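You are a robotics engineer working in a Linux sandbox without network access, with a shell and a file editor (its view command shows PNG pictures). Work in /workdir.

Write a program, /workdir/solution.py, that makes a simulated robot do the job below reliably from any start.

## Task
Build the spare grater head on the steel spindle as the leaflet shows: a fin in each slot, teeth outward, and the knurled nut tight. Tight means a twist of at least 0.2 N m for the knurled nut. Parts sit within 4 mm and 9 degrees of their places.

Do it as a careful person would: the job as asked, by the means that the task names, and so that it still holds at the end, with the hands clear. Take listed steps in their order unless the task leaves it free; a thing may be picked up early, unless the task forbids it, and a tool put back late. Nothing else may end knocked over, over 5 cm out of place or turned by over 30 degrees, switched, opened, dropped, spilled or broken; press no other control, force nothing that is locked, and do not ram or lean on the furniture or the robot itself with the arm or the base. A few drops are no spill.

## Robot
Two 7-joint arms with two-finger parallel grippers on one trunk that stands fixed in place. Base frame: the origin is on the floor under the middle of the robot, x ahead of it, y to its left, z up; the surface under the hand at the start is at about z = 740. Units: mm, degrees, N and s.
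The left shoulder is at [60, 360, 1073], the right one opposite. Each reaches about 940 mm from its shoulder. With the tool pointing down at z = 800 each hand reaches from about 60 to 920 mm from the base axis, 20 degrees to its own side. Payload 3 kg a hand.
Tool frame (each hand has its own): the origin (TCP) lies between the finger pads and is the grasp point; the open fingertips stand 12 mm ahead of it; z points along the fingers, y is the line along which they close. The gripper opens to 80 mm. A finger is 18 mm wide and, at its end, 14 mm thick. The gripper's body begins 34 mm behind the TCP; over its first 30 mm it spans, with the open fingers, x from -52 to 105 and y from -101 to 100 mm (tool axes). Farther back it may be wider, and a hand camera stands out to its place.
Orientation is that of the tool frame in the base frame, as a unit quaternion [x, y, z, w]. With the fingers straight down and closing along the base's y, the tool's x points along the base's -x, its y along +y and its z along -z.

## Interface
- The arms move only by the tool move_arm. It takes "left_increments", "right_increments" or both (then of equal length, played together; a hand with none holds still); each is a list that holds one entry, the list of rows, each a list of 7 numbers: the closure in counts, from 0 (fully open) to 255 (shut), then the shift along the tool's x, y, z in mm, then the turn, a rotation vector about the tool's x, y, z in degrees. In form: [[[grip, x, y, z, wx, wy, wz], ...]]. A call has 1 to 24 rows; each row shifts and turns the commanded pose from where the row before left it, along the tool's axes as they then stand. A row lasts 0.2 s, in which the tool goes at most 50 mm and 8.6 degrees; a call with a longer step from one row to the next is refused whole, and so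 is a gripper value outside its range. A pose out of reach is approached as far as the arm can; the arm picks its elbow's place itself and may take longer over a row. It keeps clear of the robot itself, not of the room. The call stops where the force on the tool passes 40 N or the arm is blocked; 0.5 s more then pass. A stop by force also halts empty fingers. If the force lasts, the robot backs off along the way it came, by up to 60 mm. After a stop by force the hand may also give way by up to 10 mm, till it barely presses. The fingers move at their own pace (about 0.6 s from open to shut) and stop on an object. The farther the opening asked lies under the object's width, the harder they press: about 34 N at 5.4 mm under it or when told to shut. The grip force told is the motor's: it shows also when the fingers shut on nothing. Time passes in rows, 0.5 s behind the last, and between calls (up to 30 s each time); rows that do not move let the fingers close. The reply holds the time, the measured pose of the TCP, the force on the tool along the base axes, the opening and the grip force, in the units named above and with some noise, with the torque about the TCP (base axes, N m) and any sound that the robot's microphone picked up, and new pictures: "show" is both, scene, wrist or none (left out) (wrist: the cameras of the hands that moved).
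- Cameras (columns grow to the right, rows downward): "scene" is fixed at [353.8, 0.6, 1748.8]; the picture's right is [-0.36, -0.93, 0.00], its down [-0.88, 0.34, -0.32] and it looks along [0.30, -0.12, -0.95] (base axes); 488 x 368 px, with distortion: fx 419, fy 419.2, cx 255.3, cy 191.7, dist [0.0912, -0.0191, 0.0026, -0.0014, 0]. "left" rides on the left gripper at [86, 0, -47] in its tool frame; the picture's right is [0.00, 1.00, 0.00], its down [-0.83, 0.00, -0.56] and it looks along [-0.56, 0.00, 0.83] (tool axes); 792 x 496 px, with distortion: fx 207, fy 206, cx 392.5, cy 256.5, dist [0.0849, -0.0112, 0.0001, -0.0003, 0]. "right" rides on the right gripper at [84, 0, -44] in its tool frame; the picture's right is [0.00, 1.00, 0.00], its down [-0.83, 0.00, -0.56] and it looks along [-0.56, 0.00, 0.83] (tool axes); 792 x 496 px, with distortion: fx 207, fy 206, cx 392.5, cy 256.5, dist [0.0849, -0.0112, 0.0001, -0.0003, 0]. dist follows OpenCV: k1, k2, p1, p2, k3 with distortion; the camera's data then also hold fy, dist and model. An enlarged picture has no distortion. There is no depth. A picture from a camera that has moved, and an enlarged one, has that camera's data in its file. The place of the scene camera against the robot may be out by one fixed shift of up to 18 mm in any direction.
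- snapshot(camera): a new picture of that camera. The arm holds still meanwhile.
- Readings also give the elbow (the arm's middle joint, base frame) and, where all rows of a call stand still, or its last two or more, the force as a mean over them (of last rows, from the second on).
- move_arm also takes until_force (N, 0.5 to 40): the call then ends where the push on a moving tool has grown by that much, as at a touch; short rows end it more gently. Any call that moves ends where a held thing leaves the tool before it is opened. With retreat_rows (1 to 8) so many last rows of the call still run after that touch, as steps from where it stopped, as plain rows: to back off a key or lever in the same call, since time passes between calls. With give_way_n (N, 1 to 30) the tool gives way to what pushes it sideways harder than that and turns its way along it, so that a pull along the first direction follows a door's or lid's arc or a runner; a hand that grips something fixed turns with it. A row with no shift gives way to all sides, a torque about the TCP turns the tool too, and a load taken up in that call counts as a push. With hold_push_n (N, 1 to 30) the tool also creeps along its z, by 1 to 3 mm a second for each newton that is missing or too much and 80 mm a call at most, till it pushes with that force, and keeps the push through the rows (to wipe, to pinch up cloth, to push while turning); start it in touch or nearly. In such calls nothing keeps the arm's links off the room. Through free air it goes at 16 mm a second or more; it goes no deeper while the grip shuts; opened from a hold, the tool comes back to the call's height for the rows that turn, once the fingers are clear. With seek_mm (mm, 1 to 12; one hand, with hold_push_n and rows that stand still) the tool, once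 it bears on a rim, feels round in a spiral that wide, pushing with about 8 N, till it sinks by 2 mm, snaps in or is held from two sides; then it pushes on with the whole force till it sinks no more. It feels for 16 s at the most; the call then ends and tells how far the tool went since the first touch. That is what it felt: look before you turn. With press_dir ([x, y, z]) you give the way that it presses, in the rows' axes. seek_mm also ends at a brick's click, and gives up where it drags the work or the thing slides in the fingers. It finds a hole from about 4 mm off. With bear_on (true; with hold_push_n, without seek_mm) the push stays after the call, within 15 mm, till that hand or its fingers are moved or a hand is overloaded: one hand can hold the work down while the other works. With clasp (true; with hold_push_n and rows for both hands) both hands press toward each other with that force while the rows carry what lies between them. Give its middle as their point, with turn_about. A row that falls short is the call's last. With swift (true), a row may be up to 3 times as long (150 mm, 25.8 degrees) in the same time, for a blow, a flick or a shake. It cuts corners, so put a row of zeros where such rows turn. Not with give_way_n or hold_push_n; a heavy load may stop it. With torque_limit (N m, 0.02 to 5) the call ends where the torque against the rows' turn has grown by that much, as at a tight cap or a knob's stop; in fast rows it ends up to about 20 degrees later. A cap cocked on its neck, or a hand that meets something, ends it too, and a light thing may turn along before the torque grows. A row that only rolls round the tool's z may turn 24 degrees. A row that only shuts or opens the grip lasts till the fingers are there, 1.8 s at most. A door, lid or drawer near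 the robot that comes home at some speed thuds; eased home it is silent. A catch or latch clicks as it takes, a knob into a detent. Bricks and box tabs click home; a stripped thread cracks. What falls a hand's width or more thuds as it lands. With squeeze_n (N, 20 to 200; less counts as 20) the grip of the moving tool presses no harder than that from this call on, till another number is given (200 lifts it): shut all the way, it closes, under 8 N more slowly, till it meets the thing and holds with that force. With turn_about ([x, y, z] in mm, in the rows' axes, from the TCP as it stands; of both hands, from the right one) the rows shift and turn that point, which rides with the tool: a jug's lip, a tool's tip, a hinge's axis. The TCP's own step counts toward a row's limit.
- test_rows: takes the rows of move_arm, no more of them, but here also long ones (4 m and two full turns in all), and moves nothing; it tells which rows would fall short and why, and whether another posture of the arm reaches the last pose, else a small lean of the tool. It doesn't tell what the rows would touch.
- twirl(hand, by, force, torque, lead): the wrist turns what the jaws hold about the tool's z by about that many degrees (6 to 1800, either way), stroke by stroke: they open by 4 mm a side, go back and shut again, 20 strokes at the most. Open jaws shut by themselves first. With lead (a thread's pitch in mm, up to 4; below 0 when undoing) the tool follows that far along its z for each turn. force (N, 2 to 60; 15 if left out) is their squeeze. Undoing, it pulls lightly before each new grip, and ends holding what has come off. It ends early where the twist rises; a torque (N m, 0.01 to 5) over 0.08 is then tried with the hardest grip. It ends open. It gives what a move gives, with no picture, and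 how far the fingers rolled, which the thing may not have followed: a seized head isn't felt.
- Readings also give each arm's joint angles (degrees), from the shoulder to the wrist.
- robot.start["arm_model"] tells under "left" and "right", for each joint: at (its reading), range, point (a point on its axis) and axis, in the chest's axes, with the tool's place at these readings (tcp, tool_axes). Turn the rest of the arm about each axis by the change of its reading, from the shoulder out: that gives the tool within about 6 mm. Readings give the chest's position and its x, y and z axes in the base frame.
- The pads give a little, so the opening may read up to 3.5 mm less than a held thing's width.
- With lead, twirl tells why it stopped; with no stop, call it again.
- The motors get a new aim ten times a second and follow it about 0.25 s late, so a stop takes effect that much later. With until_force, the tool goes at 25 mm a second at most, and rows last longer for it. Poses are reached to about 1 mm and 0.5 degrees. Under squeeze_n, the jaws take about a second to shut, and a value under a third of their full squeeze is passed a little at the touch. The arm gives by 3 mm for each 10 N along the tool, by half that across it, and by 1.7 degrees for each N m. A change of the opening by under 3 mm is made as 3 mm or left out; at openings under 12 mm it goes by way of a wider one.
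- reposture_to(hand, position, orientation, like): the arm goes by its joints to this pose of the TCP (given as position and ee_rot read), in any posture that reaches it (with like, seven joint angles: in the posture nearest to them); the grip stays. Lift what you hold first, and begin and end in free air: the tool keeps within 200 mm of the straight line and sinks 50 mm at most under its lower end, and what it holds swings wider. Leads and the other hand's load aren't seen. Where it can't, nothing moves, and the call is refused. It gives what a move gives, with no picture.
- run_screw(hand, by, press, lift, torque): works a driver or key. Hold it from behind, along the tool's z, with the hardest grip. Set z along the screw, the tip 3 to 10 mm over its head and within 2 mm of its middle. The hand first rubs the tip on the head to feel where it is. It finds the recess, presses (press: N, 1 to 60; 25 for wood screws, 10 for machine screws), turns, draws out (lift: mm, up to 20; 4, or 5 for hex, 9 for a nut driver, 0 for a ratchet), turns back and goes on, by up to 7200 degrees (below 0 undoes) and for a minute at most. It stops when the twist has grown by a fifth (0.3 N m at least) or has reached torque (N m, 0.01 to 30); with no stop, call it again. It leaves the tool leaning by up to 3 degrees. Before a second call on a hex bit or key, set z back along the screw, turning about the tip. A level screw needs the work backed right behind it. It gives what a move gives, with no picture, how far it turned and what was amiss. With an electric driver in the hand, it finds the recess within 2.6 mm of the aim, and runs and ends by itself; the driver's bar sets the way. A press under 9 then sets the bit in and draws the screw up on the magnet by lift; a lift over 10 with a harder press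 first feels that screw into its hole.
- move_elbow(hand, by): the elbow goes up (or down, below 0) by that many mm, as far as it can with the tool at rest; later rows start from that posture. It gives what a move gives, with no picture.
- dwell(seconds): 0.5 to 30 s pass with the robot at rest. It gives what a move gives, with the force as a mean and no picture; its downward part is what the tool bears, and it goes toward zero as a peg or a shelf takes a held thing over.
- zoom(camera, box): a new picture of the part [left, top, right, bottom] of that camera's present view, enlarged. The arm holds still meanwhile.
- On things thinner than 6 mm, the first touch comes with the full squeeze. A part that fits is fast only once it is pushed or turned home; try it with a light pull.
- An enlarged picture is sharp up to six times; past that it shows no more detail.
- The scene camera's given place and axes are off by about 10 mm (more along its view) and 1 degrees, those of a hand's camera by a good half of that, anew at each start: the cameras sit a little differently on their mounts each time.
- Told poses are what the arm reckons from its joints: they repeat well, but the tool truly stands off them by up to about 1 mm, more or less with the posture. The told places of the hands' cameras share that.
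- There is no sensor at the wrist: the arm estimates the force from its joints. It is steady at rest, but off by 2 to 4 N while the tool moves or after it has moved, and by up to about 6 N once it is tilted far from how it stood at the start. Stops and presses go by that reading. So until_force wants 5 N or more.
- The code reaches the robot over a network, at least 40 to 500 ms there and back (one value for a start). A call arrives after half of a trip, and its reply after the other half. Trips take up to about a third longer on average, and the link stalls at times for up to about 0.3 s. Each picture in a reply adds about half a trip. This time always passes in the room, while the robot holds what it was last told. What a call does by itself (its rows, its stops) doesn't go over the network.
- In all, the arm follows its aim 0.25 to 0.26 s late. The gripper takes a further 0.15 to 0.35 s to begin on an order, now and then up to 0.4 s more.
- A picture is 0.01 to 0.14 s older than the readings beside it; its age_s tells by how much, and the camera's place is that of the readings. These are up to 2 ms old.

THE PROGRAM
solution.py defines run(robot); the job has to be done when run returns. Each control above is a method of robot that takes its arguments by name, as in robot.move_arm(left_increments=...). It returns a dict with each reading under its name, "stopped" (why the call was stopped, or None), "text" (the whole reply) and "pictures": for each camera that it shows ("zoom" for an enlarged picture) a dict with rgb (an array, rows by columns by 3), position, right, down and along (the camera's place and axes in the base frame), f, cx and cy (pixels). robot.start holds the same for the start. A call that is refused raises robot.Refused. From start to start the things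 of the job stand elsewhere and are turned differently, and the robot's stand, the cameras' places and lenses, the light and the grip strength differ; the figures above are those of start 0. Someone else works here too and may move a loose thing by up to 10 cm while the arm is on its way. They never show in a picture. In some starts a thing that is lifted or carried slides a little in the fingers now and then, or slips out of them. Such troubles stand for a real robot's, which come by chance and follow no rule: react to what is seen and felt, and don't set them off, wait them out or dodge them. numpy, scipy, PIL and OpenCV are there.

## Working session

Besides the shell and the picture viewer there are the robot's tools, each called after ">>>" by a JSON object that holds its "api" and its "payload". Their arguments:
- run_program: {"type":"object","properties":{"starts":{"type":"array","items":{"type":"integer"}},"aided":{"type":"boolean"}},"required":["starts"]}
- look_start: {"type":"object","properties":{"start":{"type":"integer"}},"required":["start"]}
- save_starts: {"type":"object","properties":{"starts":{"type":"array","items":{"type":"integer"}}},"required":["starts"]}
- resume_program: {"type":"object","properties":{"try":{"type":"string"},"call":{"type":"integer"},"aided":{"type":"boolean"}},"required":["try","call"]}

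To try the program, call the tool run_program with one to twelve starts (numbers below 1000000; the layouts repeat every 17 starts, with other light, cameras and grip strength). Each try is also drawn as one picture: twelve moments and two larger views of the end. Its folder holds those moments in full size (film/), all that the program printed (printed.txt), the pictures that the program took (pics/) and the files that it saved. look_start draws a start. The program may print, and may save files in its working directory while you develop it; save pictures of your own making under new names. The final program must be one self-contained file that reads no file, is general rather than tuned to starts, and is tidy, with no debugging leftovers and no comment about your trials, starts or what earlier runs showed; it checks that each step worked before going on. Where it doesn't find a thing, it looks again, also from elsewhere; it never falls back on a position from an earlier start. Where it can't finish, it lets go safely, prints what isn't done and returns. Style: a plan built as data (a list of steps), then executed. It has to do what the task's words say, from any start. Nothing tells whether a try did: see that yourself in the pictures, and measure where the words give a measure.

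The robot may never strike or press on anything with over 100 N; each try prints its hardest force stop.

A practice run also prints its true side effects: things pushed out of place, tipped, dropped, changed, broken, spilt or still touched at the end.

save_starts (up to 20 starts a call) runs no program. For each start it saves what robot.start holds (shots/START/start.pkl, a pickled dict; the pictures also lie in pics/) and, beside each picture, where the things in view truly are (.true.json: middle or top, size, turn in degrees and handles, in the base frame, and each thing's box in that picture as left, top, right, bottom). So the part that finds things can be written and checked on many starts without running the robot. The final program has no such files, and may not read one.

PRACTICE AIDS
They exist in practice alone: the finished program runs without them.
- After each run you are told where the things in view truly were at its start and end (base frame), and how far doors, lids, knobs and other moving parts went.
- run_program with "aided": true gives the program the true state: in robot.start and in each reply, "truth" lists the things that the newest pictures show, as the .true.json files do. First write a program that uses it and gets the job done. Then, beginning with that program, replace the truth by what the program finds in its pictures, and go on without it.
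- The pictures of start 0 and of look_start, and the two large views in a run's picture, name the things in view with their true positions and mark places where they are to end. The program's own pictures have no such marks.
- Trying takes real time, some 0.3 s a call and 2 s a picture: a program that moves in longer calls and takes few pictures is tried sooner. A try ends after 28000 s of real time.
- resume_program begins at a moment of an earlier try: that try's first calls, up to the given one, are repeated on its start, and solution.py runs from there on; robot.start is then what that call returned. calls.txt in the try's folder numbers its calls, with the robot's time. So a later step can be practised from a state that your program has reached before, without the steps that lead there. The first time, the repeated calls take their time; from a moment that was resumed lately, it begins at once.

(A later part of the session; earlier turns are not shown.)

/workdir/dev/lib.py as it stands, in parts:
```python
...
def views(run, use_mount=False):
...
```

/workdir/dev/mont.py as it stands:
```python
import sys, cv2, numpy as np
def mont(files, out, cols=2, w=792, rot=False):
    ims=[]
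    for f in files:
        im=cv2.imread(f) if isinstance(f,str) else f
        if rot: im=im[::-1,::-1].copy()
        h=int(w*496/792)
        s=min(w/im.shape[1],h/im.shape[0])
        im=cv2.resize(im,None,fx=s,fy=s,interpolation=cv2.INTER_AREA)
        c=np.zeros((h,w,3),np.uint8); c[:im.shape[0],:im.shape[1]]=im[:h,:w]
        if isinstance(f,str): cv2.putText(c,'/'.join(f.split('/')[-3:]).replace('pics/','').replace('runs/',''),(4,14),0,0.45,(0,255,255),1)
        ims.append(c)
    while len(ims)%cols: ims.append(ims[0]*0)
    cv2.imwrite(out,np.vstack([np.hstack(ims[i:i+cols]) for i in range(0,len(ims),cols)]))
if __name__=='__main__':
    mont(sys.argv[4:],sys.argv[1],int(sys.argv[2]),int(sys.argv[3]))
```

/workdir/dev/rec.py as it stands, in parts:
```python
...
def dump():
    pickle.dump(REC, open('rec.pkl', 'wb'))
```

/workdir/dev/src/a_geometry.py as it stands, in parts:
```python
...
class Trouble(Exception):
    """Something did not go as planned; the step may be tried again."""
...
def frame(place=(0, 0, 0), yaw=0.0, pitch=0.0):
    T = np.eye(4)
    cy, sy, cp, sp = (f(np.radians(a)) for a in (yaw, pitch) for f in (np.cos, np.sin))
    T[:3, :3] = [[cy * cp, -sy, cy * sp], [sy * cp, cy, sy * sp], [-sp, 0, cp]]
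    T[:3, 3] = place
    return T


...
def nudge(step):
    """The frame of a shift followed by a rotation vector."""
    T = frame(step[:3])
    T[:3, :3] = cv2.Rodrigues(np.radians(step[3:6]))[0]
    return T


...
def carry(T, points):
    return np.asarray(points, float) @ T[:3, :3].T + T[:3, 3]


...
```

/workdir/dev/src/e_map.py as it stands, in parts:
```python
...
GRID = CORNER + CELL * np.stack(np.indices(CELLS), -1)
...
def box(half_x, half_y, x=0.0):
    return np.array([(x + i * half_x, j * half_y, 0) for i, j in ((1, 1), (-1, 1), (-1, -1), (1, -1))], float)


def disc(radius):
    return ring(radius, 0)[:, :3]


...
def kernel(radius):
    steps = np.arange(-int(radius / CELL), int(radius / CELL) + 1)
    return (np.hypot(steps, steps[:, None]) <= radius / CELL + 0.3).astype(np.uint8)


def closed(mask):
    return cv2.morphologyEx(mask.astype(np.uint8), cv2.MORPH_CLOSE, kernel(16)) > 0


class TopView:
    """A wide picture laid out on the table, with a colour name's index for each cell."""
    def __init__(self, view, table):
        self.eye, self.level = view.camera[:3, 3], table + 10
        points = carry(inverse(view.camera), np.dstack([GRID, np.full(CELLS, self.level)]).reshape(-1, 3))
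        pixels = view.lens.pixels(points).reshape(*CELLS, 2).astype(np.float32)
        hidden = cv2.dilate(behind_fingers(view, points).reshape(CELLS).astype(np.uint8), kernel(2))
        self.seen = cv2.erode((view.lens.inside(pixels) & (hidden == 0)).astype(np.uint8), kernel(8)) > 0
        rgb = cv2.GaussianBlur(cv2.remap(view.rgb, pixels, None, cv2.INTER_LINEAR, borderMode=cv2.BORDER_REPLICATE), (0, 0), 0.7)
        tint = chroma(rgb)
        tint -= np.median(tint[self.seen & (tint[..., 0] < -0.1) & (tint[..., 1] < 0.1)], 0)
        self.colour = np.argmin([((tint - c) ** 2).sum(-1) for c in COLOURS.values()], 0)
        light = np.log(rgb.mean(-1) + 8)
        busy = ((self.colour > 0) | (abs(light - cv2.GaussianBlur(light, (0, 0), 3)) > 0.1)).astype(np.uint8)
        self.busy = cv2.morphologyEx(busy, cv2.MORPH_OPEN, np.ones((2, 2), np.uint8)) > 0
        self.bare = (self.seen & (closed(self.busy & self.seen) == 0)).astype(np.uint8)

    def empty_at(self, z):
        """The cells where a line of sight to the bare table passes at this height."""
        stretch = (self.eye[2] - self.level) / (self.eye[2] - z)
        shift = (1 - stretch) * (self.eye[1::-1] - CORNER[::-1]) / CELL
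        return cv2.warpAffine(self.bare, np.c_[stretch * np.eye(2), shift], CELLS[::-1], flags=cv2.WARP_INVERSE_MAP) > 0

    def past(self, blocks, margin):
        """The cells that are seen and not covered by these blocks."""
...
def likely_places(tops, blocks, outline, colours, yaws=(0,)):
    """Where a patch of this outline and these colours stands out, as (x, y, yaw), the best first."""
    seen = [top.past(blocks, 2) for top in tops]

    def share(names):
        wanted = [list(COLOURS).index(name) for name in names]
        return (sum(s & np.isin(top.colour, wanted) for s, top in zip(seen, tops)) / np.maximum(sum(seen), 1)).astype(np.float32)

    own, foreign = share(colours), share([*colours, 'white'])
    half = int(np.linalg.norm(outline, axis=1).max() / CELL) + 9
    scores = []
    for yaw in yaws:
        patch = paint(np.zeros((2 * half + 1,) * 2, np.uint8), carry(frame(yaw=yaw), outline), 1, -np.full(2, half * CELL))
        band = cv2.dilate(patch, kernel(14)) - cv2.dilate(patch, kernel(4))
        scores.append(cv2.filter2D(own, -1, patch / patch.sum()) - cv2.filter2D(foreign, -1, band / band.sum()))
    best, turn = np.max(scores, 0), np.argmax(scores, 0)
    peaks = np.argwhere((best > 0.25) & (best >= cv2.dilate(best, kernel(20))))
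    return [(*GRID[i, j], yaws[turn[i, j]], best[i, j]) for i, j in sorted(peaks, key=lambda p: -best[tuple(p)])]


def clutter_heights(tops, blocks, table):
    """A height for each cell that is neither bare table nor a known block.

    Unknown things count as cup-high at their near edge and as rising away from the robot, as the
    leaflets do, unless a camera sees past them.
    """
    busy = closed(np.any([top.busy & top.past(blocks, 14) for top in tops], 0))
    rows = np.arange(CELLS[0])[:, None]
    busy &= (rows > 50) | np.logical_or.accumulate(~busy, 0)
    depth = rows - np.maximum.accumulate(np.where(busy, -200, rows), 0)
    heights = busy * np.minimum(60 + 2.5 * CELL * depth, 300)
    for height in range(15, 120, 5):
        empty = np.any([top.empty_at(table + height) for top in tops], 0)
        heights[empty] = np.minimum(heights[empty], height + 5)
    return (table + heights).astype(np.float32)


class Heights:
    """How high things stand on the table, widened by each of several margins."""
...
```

View /workdir/tmp/m.png

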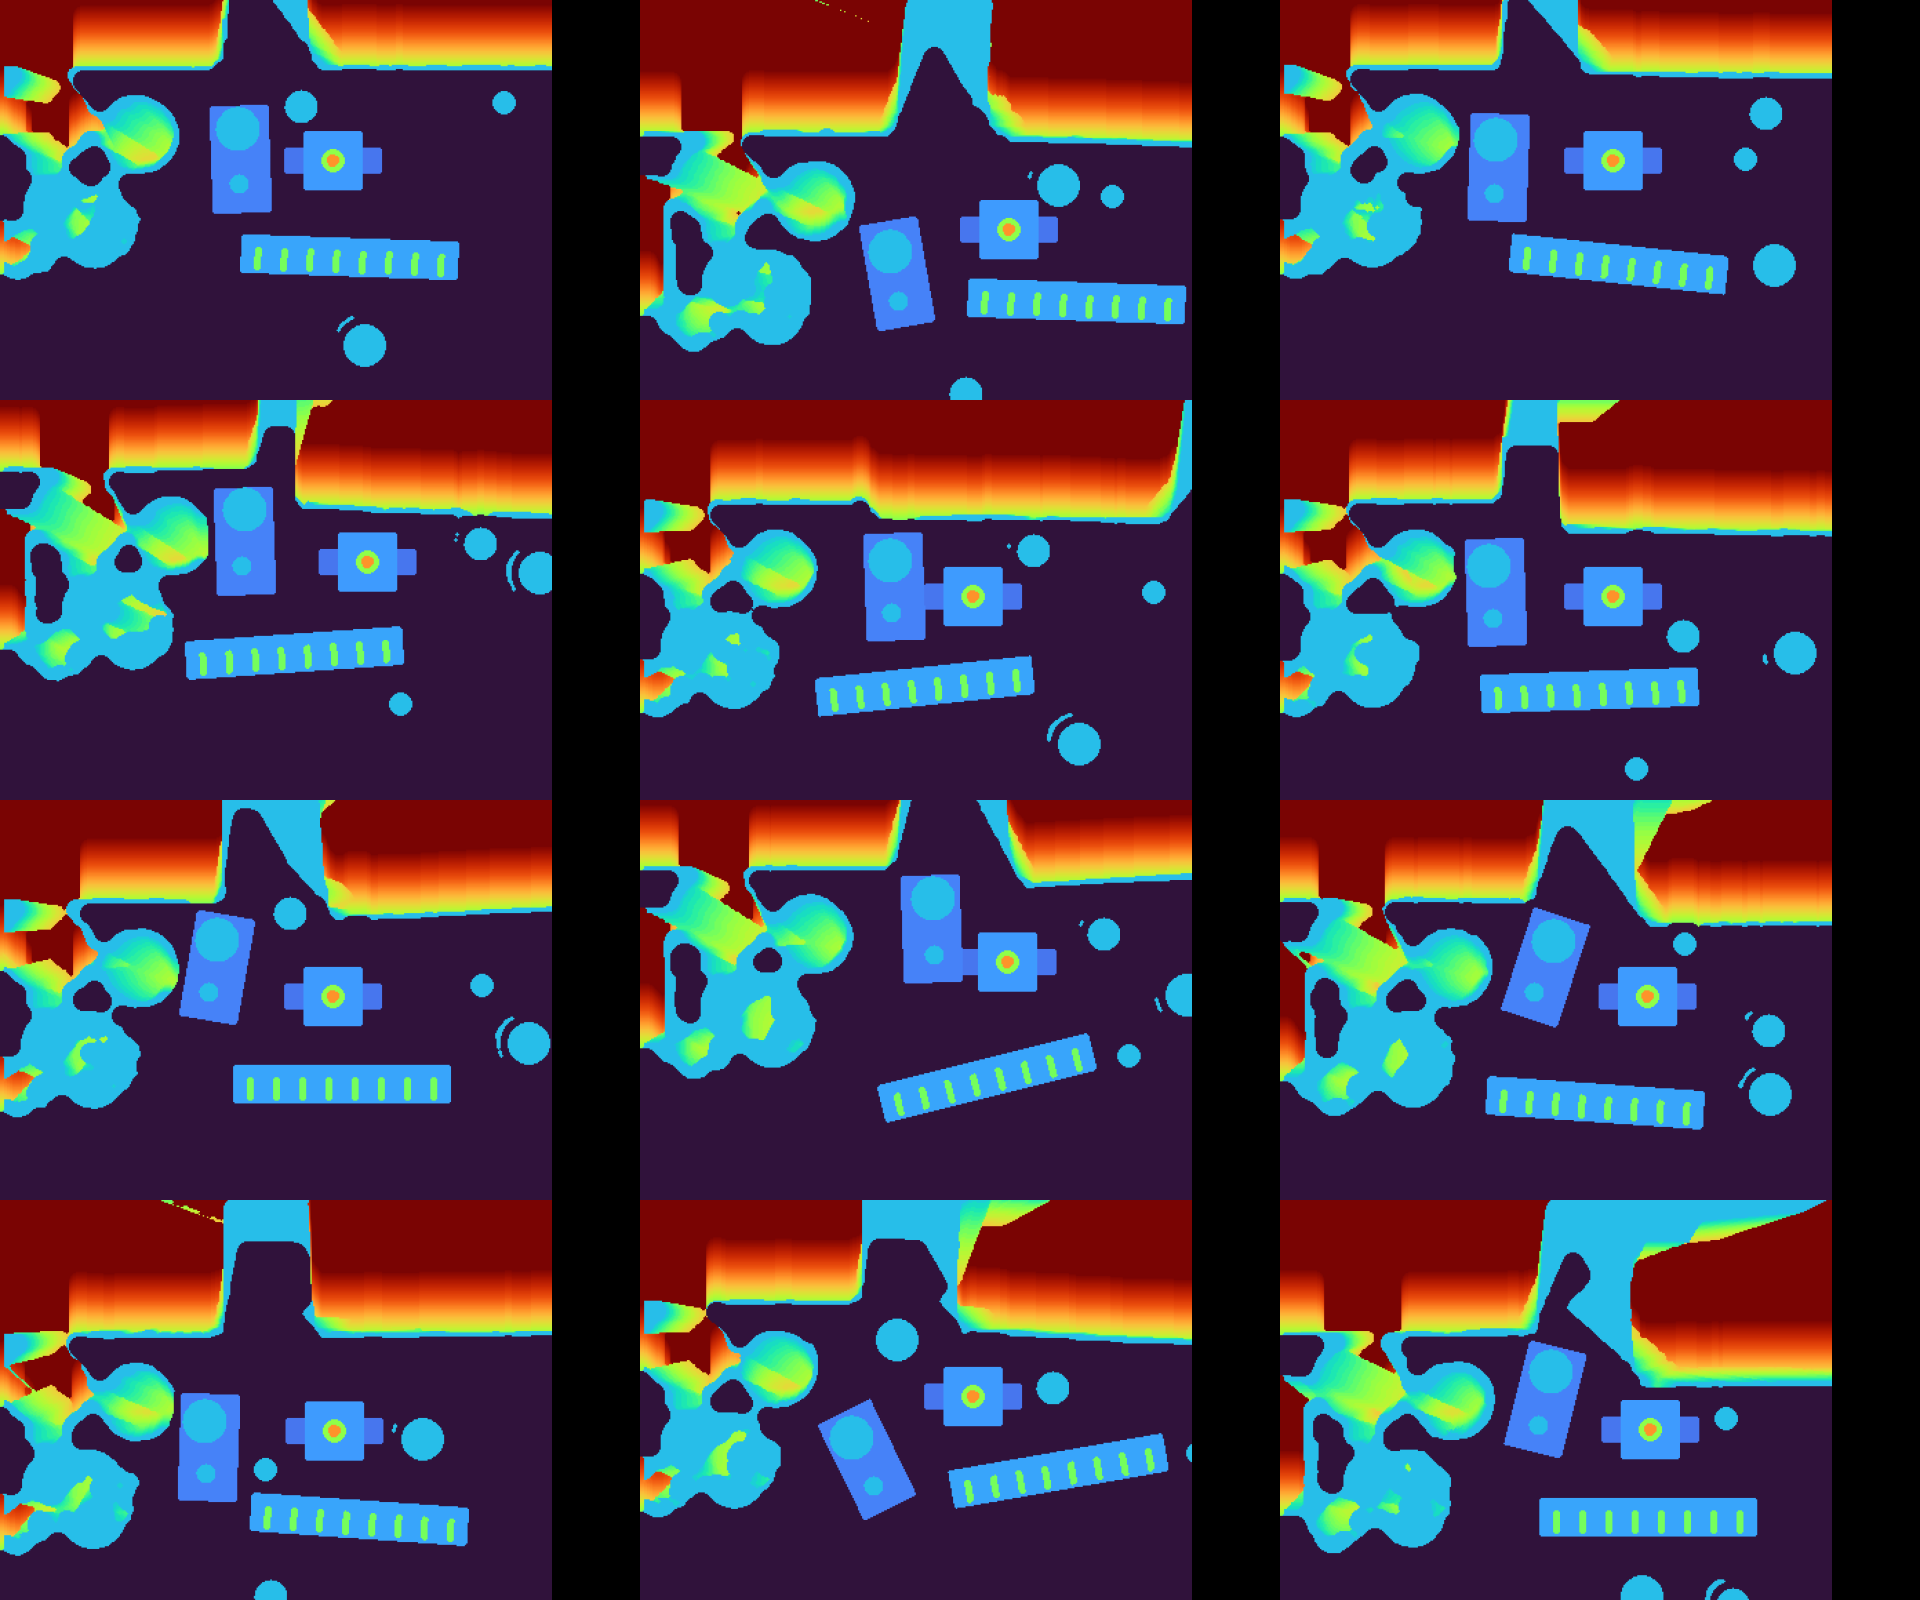

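```bash
cd /workdir; export OMP_NUM_THREADS=1
python3 - <<'E'
p='dev/src/e_map.py'; s=open(p).read()
s=s.replace('''        busy = ((self.colour > 0) | (abs(light - cv2.GaussianBlur(light, (0, 0), 3)) > 0.1)).astype(np.uint8)
        self.busy = cv2.morphologyEx(busy, cv2.MORPH_OPEN, np.ones((2, 2), np.uint8)) > 0
        self.bare = (self.seen & (closed(self.busy & self.seen) == 0)).astype(np.uint8)
''','''        self.busy = (self.colour > 0) | (abs(light - cv2.GaussianBlur(light, (0, 0), 3)) > 0.1)
        self.bare = (self.seen & ~patches(self.busy & self.seen)).astype(np.uint8)
''')
s=s.replace('''def closed(mask):
    return cv2.morphologyEx(mask.astype(np.uint8), cv2.MORPH_CLOSE, kernel(16)) > 0
''','''def patches(mask):
    """A mask without its specks and gaps."""
    mask = cv2.morphologyEx(mask.astype(np.uint8), cv2.MORPH_OPEN, np.ones((2, 2), np.uint8))
    return cv2.morphologyEx(mask, cv2.MORPH_CLOSE, kernel(16)) > 0
''')
s=s.replace("busy = closed(np.any([top.busy & top.past(blocks, 14)","busy = patches(np.any([top.busy & top.past(blocks, 18)")
s=s.replace('''    for height in range(15, 120, 5):
        empty = np.any([top.empty_at(table + height) for top in tops], 0)
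        heights[empty] = np.minimum(heights[empty], height + 5)''','''    for height in range(50, 130, 10):
        empty = np.any([top.empty_at(table + height) for top in tops], 0)
        heights[empty] = np.minimum(heights[empty], height + 10)''')
s=s.replace("return [(*GRID[i, j], yaws[turn[i, j]], best[i, j]) for i, j in sorted(peaks, key=lambda p: -best[tuple(p)])]",
 "return [frame((*GRID[i, j], 0), yaws[turn[i, j]]) for i, j in sorted(peaks, key=lambda p: -best[tuple(p)])]")
s=s.replace('"""Where a patch of this outline and these colours stands out, as (x, y, yaw), the best first."""','"""The frames where a patch of this outline and these colours stands out, the best first."""')
s=s.replace("share([*colours, 'white'])","share([*colours, 'white'])")
open(p,'w').write(s)
E
cat > dev/src/f_bench.py <<'E'
# ---------------------------------------------------------------- the things of the job

@dataclass(frozen=True)
class Part:
    """A round part that goes on the spindle.  Heights are those of its underside above the table."""
    name: str
    shape: Turned
    colours: tuple
    lies_at: float      # where it is found
    seat: float         # where it ends
    let_go: float       # the lowest that the hand can take it
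    toe: float          # how far the fingertips stay above its underside
    leans: tuple        # of the tool, the best first
    keyed: bool = False


PLATE = Part('brass plate', PLATE_SHAPE, ('gold',), 18, 68, 78, -6, (38, 44))
HUB = Part('slotted hub', HUB_SHAPE, ('blue',), 0, 72, 81, 3.5, (38, 44), keyed=True)
CAP = Part('nose cap', CAP_SHAPE, ('blue',), 0, 128, 128, 2.5, (0, 10, 20, 30))
WASHER = Part('red washer', WASHER_SHAPE, ('red',), 18, 146, 152, -4.5, (0, 10, 20, 30))
NUT = Part('knurled nut', NUT_SHAPE, ('gold',), 0, 148, 154, 3.5, (0, 10, 20, 30, -10))
PARTS = (PLATE, HUB, CAP, WASHER, NUT)

TIP = 158.0                                 # the spindle's end above the table
FIN_IN_HUB = frame((10, 0, 4))
HOLDER_SLOTS = [frame((-6.5, y, 4)) for y in range(-133, 134, 38)]
FIXTURES = {'stand': (box(40, 40), ('pine',), range(-45, 45, 5), 12),
            'holder': (box(25, 155), ('pine',), range(90, 270, 2), 14),
            'rest': (box(75, 40), ('walnut', 'gold', 'red'), range(-90, 90, 4), 8),
            'drain disc': (disc(46), ('white',), (0,), 31)}


class Bench:
    """What is known of the table: where things are, and how far the head is built."""

    def __init__(self):
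        self.table = 740.0
        self.places = {}            # the frames of the fixtures and of the parts that lie about
        self.mounted = []
        self.fins = list(range(len(HOLDER_SLOTS)))
        self.filled = []
        self.clutter = None

    def read(self, views):
        """Finds the things in wide pictures."""
        tops = [TopView(view, self.table) for view in views]
        self.places = {name: self.places[name] for name in ('stand',) if name in self.places}
        for name, (outline, colours, yaws, _) in FIXTURES.items():
            if name not in self.places:
                self.adopt(name, likely_places(tops, [], outline, colours, yaws), 0)
        if 'stand' not in self.places:
            raise Trouble('the spindle is not to be seen')
        for part in PARTS:
            if part not in self.mounted:
                self.adopt(part, likely_places(tops, [], disc(part.shape.radius), part.colours), part.lies_at)
        self.clutter = clutter_heights(tops, self.blocks(), self.table)

    def adopt(self, thing, candidates, height):
        """Takes the best place for a thing that no other has taken."""
        taken = [place[:2, 3] for other, place in self.places.items() if other != 'rest']
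        for place in candidates:
            if all(np.linalg.norm(place[:2, 3] - spot) > 30 for spot in taken):
                self.places[thing] = frame((0, 0, self.table + height)) @ place
                return

    def place_of(self, thing):
        if thing not in self.places:
            raise Trouble(f'the {getattr(thing, "name", thing)} is not to be seen')
        return self.places[thing]

    def blocks(self, without=()):
        """The known things as (footprint, top)."""
        shapes = {name: [(outline, top)] for name, (outline, _, _, top) in FIXTURES.items()}
        shapes.update({part: [(disc(part.shape.radius + 1), part.shape.height + 4 * (part is NUT))] for part in PARTS})
        shapes['stand'] += [(box(16, 68), 7), (disc(14), 68)]
        if 'spindle' not in without:
            shapes['stand'] += [(disc(5), TIP), *((disc(p.shape.radius), p.seat + p.shape.height + 4) for p in self.mounted)]
            shapes['stand'] += [(disc(radius), top) for radius, top in ((37, 116), (31, 126), (24, 133)) if self.filled]
        if 'fins' not in without:
            shapes['holder'] += [(carry(HOLDER_SLOTS[fin], box(14, 2, 13)), 60) for fin in self.fins]
        return [(carry(place, outline), place[2, 3] + top) for thing, place in self.places.items()
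                if thing not in without for outline, top in shapes[thing]]

    def heights(self, without=()):
        return Heights(self.clutter, self.blocks(without))


E
sed -i -E 's/^(STAND|PLATE|HUB|CAP|WASHER|NUT) = Turned/\1_SHAPE = Turned/' dev/src/c_shapes.py
cat > dev/t10.py <<'E'
from lib import *
import time
cal=pickle.load(open('tmp/cal2.pkl','rb')); ims=[]; B={}
names={'steel spindle':'stand','fin holder':'holder','washer rest':'rest','drain disc':'drain disc','brass back plate':PLATE,'slotted hub':HUB,'nose cap':CAP,'fibre washer':WASHER,'knurled nut':NUT}
for st in (0,1,2,3,4,5,6,7,8,10,11,12):
    V,H,T=views(f'runs/013_start{st}'); t=time.time()
    for side,h in H.items(): h.mount=frame([0,0,.4])@h.told_mount@nudge(cal[st,side][:6])
    b=Bench(); b.read([v for v in V if v.tag=='survey']); o=f'{st:2d}'
    for n,k in names.items():
        o+=' | %s %4.1f'%(n.split()[-1][:3],np.hypot(*(b.places[k][:2,3]-T[n]['centre'][:2])) if n in T and k in b.places else -1)
    print(o,round(time.time()-t,1)); B[st]=(b.clutter,{getattr(k,'name',k):v for k,v in b.places.items()})
    Hh=b.heights().widened[...,0]
    im=cv2.applyColorMap(np.uint8(np.clip(np.sqrt((Hh-740.5)/300),0,1)*255),cv2.COLORMAP_TURBO)
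    ims.append(np.ascontiguousarray(im[::-1,::-1][40:360,:500]))
mont(ims,'tmp/m.png',4,480); pickle.dump(B,open('tmp/bench.pkl','wb'))
E
python3 dev/t10.py
```

```text
 0 | spi  1.4 | hol  2.2 | res  2.2 | dis  5.0 | pla  7.3 | hub  1.4 | cap  1.0 | was  2.2 | nut  1.4 6.1
 1 | spi  1.4 | hol  1.4 | res  2.2 | dis  4.1 | pla  2.8 | hub  1.0 | cap  1.0 | was  3.0 | nut  2.2 5.7
 2 | spi  1.4 | hol  0.0 | res  1.4 | dis  5.0 | pla  5.7 | hub  1.0 | cap  1.0 | was  4.1 | nut  0.0 6.4
 3 | spi  1.4 | hol  3.0 | res  4.5 | dis  5.4 | pla  7.6 | hub  1.4 | cap  2.2 | was  3.0 | nut  1.4 7.5
 4 | spi  1.4 | hol  2.0 | res  2.2 | dis  5.4 | pla  4.1 | hub  1.0 | cap  0.0 | was  5.0 | nut  1.0 6.1
 5 | spi  1.4 | hol  1.4 | res  2.8 | dis  5.0 | pla  6.1 | hub  1.4 | cap  1.0 | was  5.0 | nut  2.2 5.8
 6 | spi  1.4 | hol  2.0 | res  2.2 | dis  4.1 | pla  6.3 | hub  0.0 | cap  1.4 | was  4.5 | nut  1.0 5.4
 7 | spi  1.4 | hol  1.4 | res  3.0 | dis  5.0 | pla  7.6 | hub  1.4 | cap  2.2 | was  2.2 | nut  2.2 5.4
 8 | spi  1.4 | hol  1.0 | res  1.0 | dis  4.1 | pla  4.1 | hub  1.4 | cap  2.0 | was  3.2 | nut  1.0 5.7
10 | spi  1.4 | hol -1.0 | res  2.2 | dis  3.6 | pla  5.1 | hub  1.0 | cap  1.0 | was  2.0 | nut  1.0 5.7
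11 | spi  1.4 | hol  2.2 | res  2.0 | dis  5.0 | pla  6.0 | hub  1.4 | cap  2.2 | was  4.5 | nut  1.4 5.8
12 | spi  3.2 | hol  2.2 | res  1.0 | dis  4.1 | pla  7.0 | hub  1.4 | cap  1.0 | was  1.0 | nut  2.2 5.8
```

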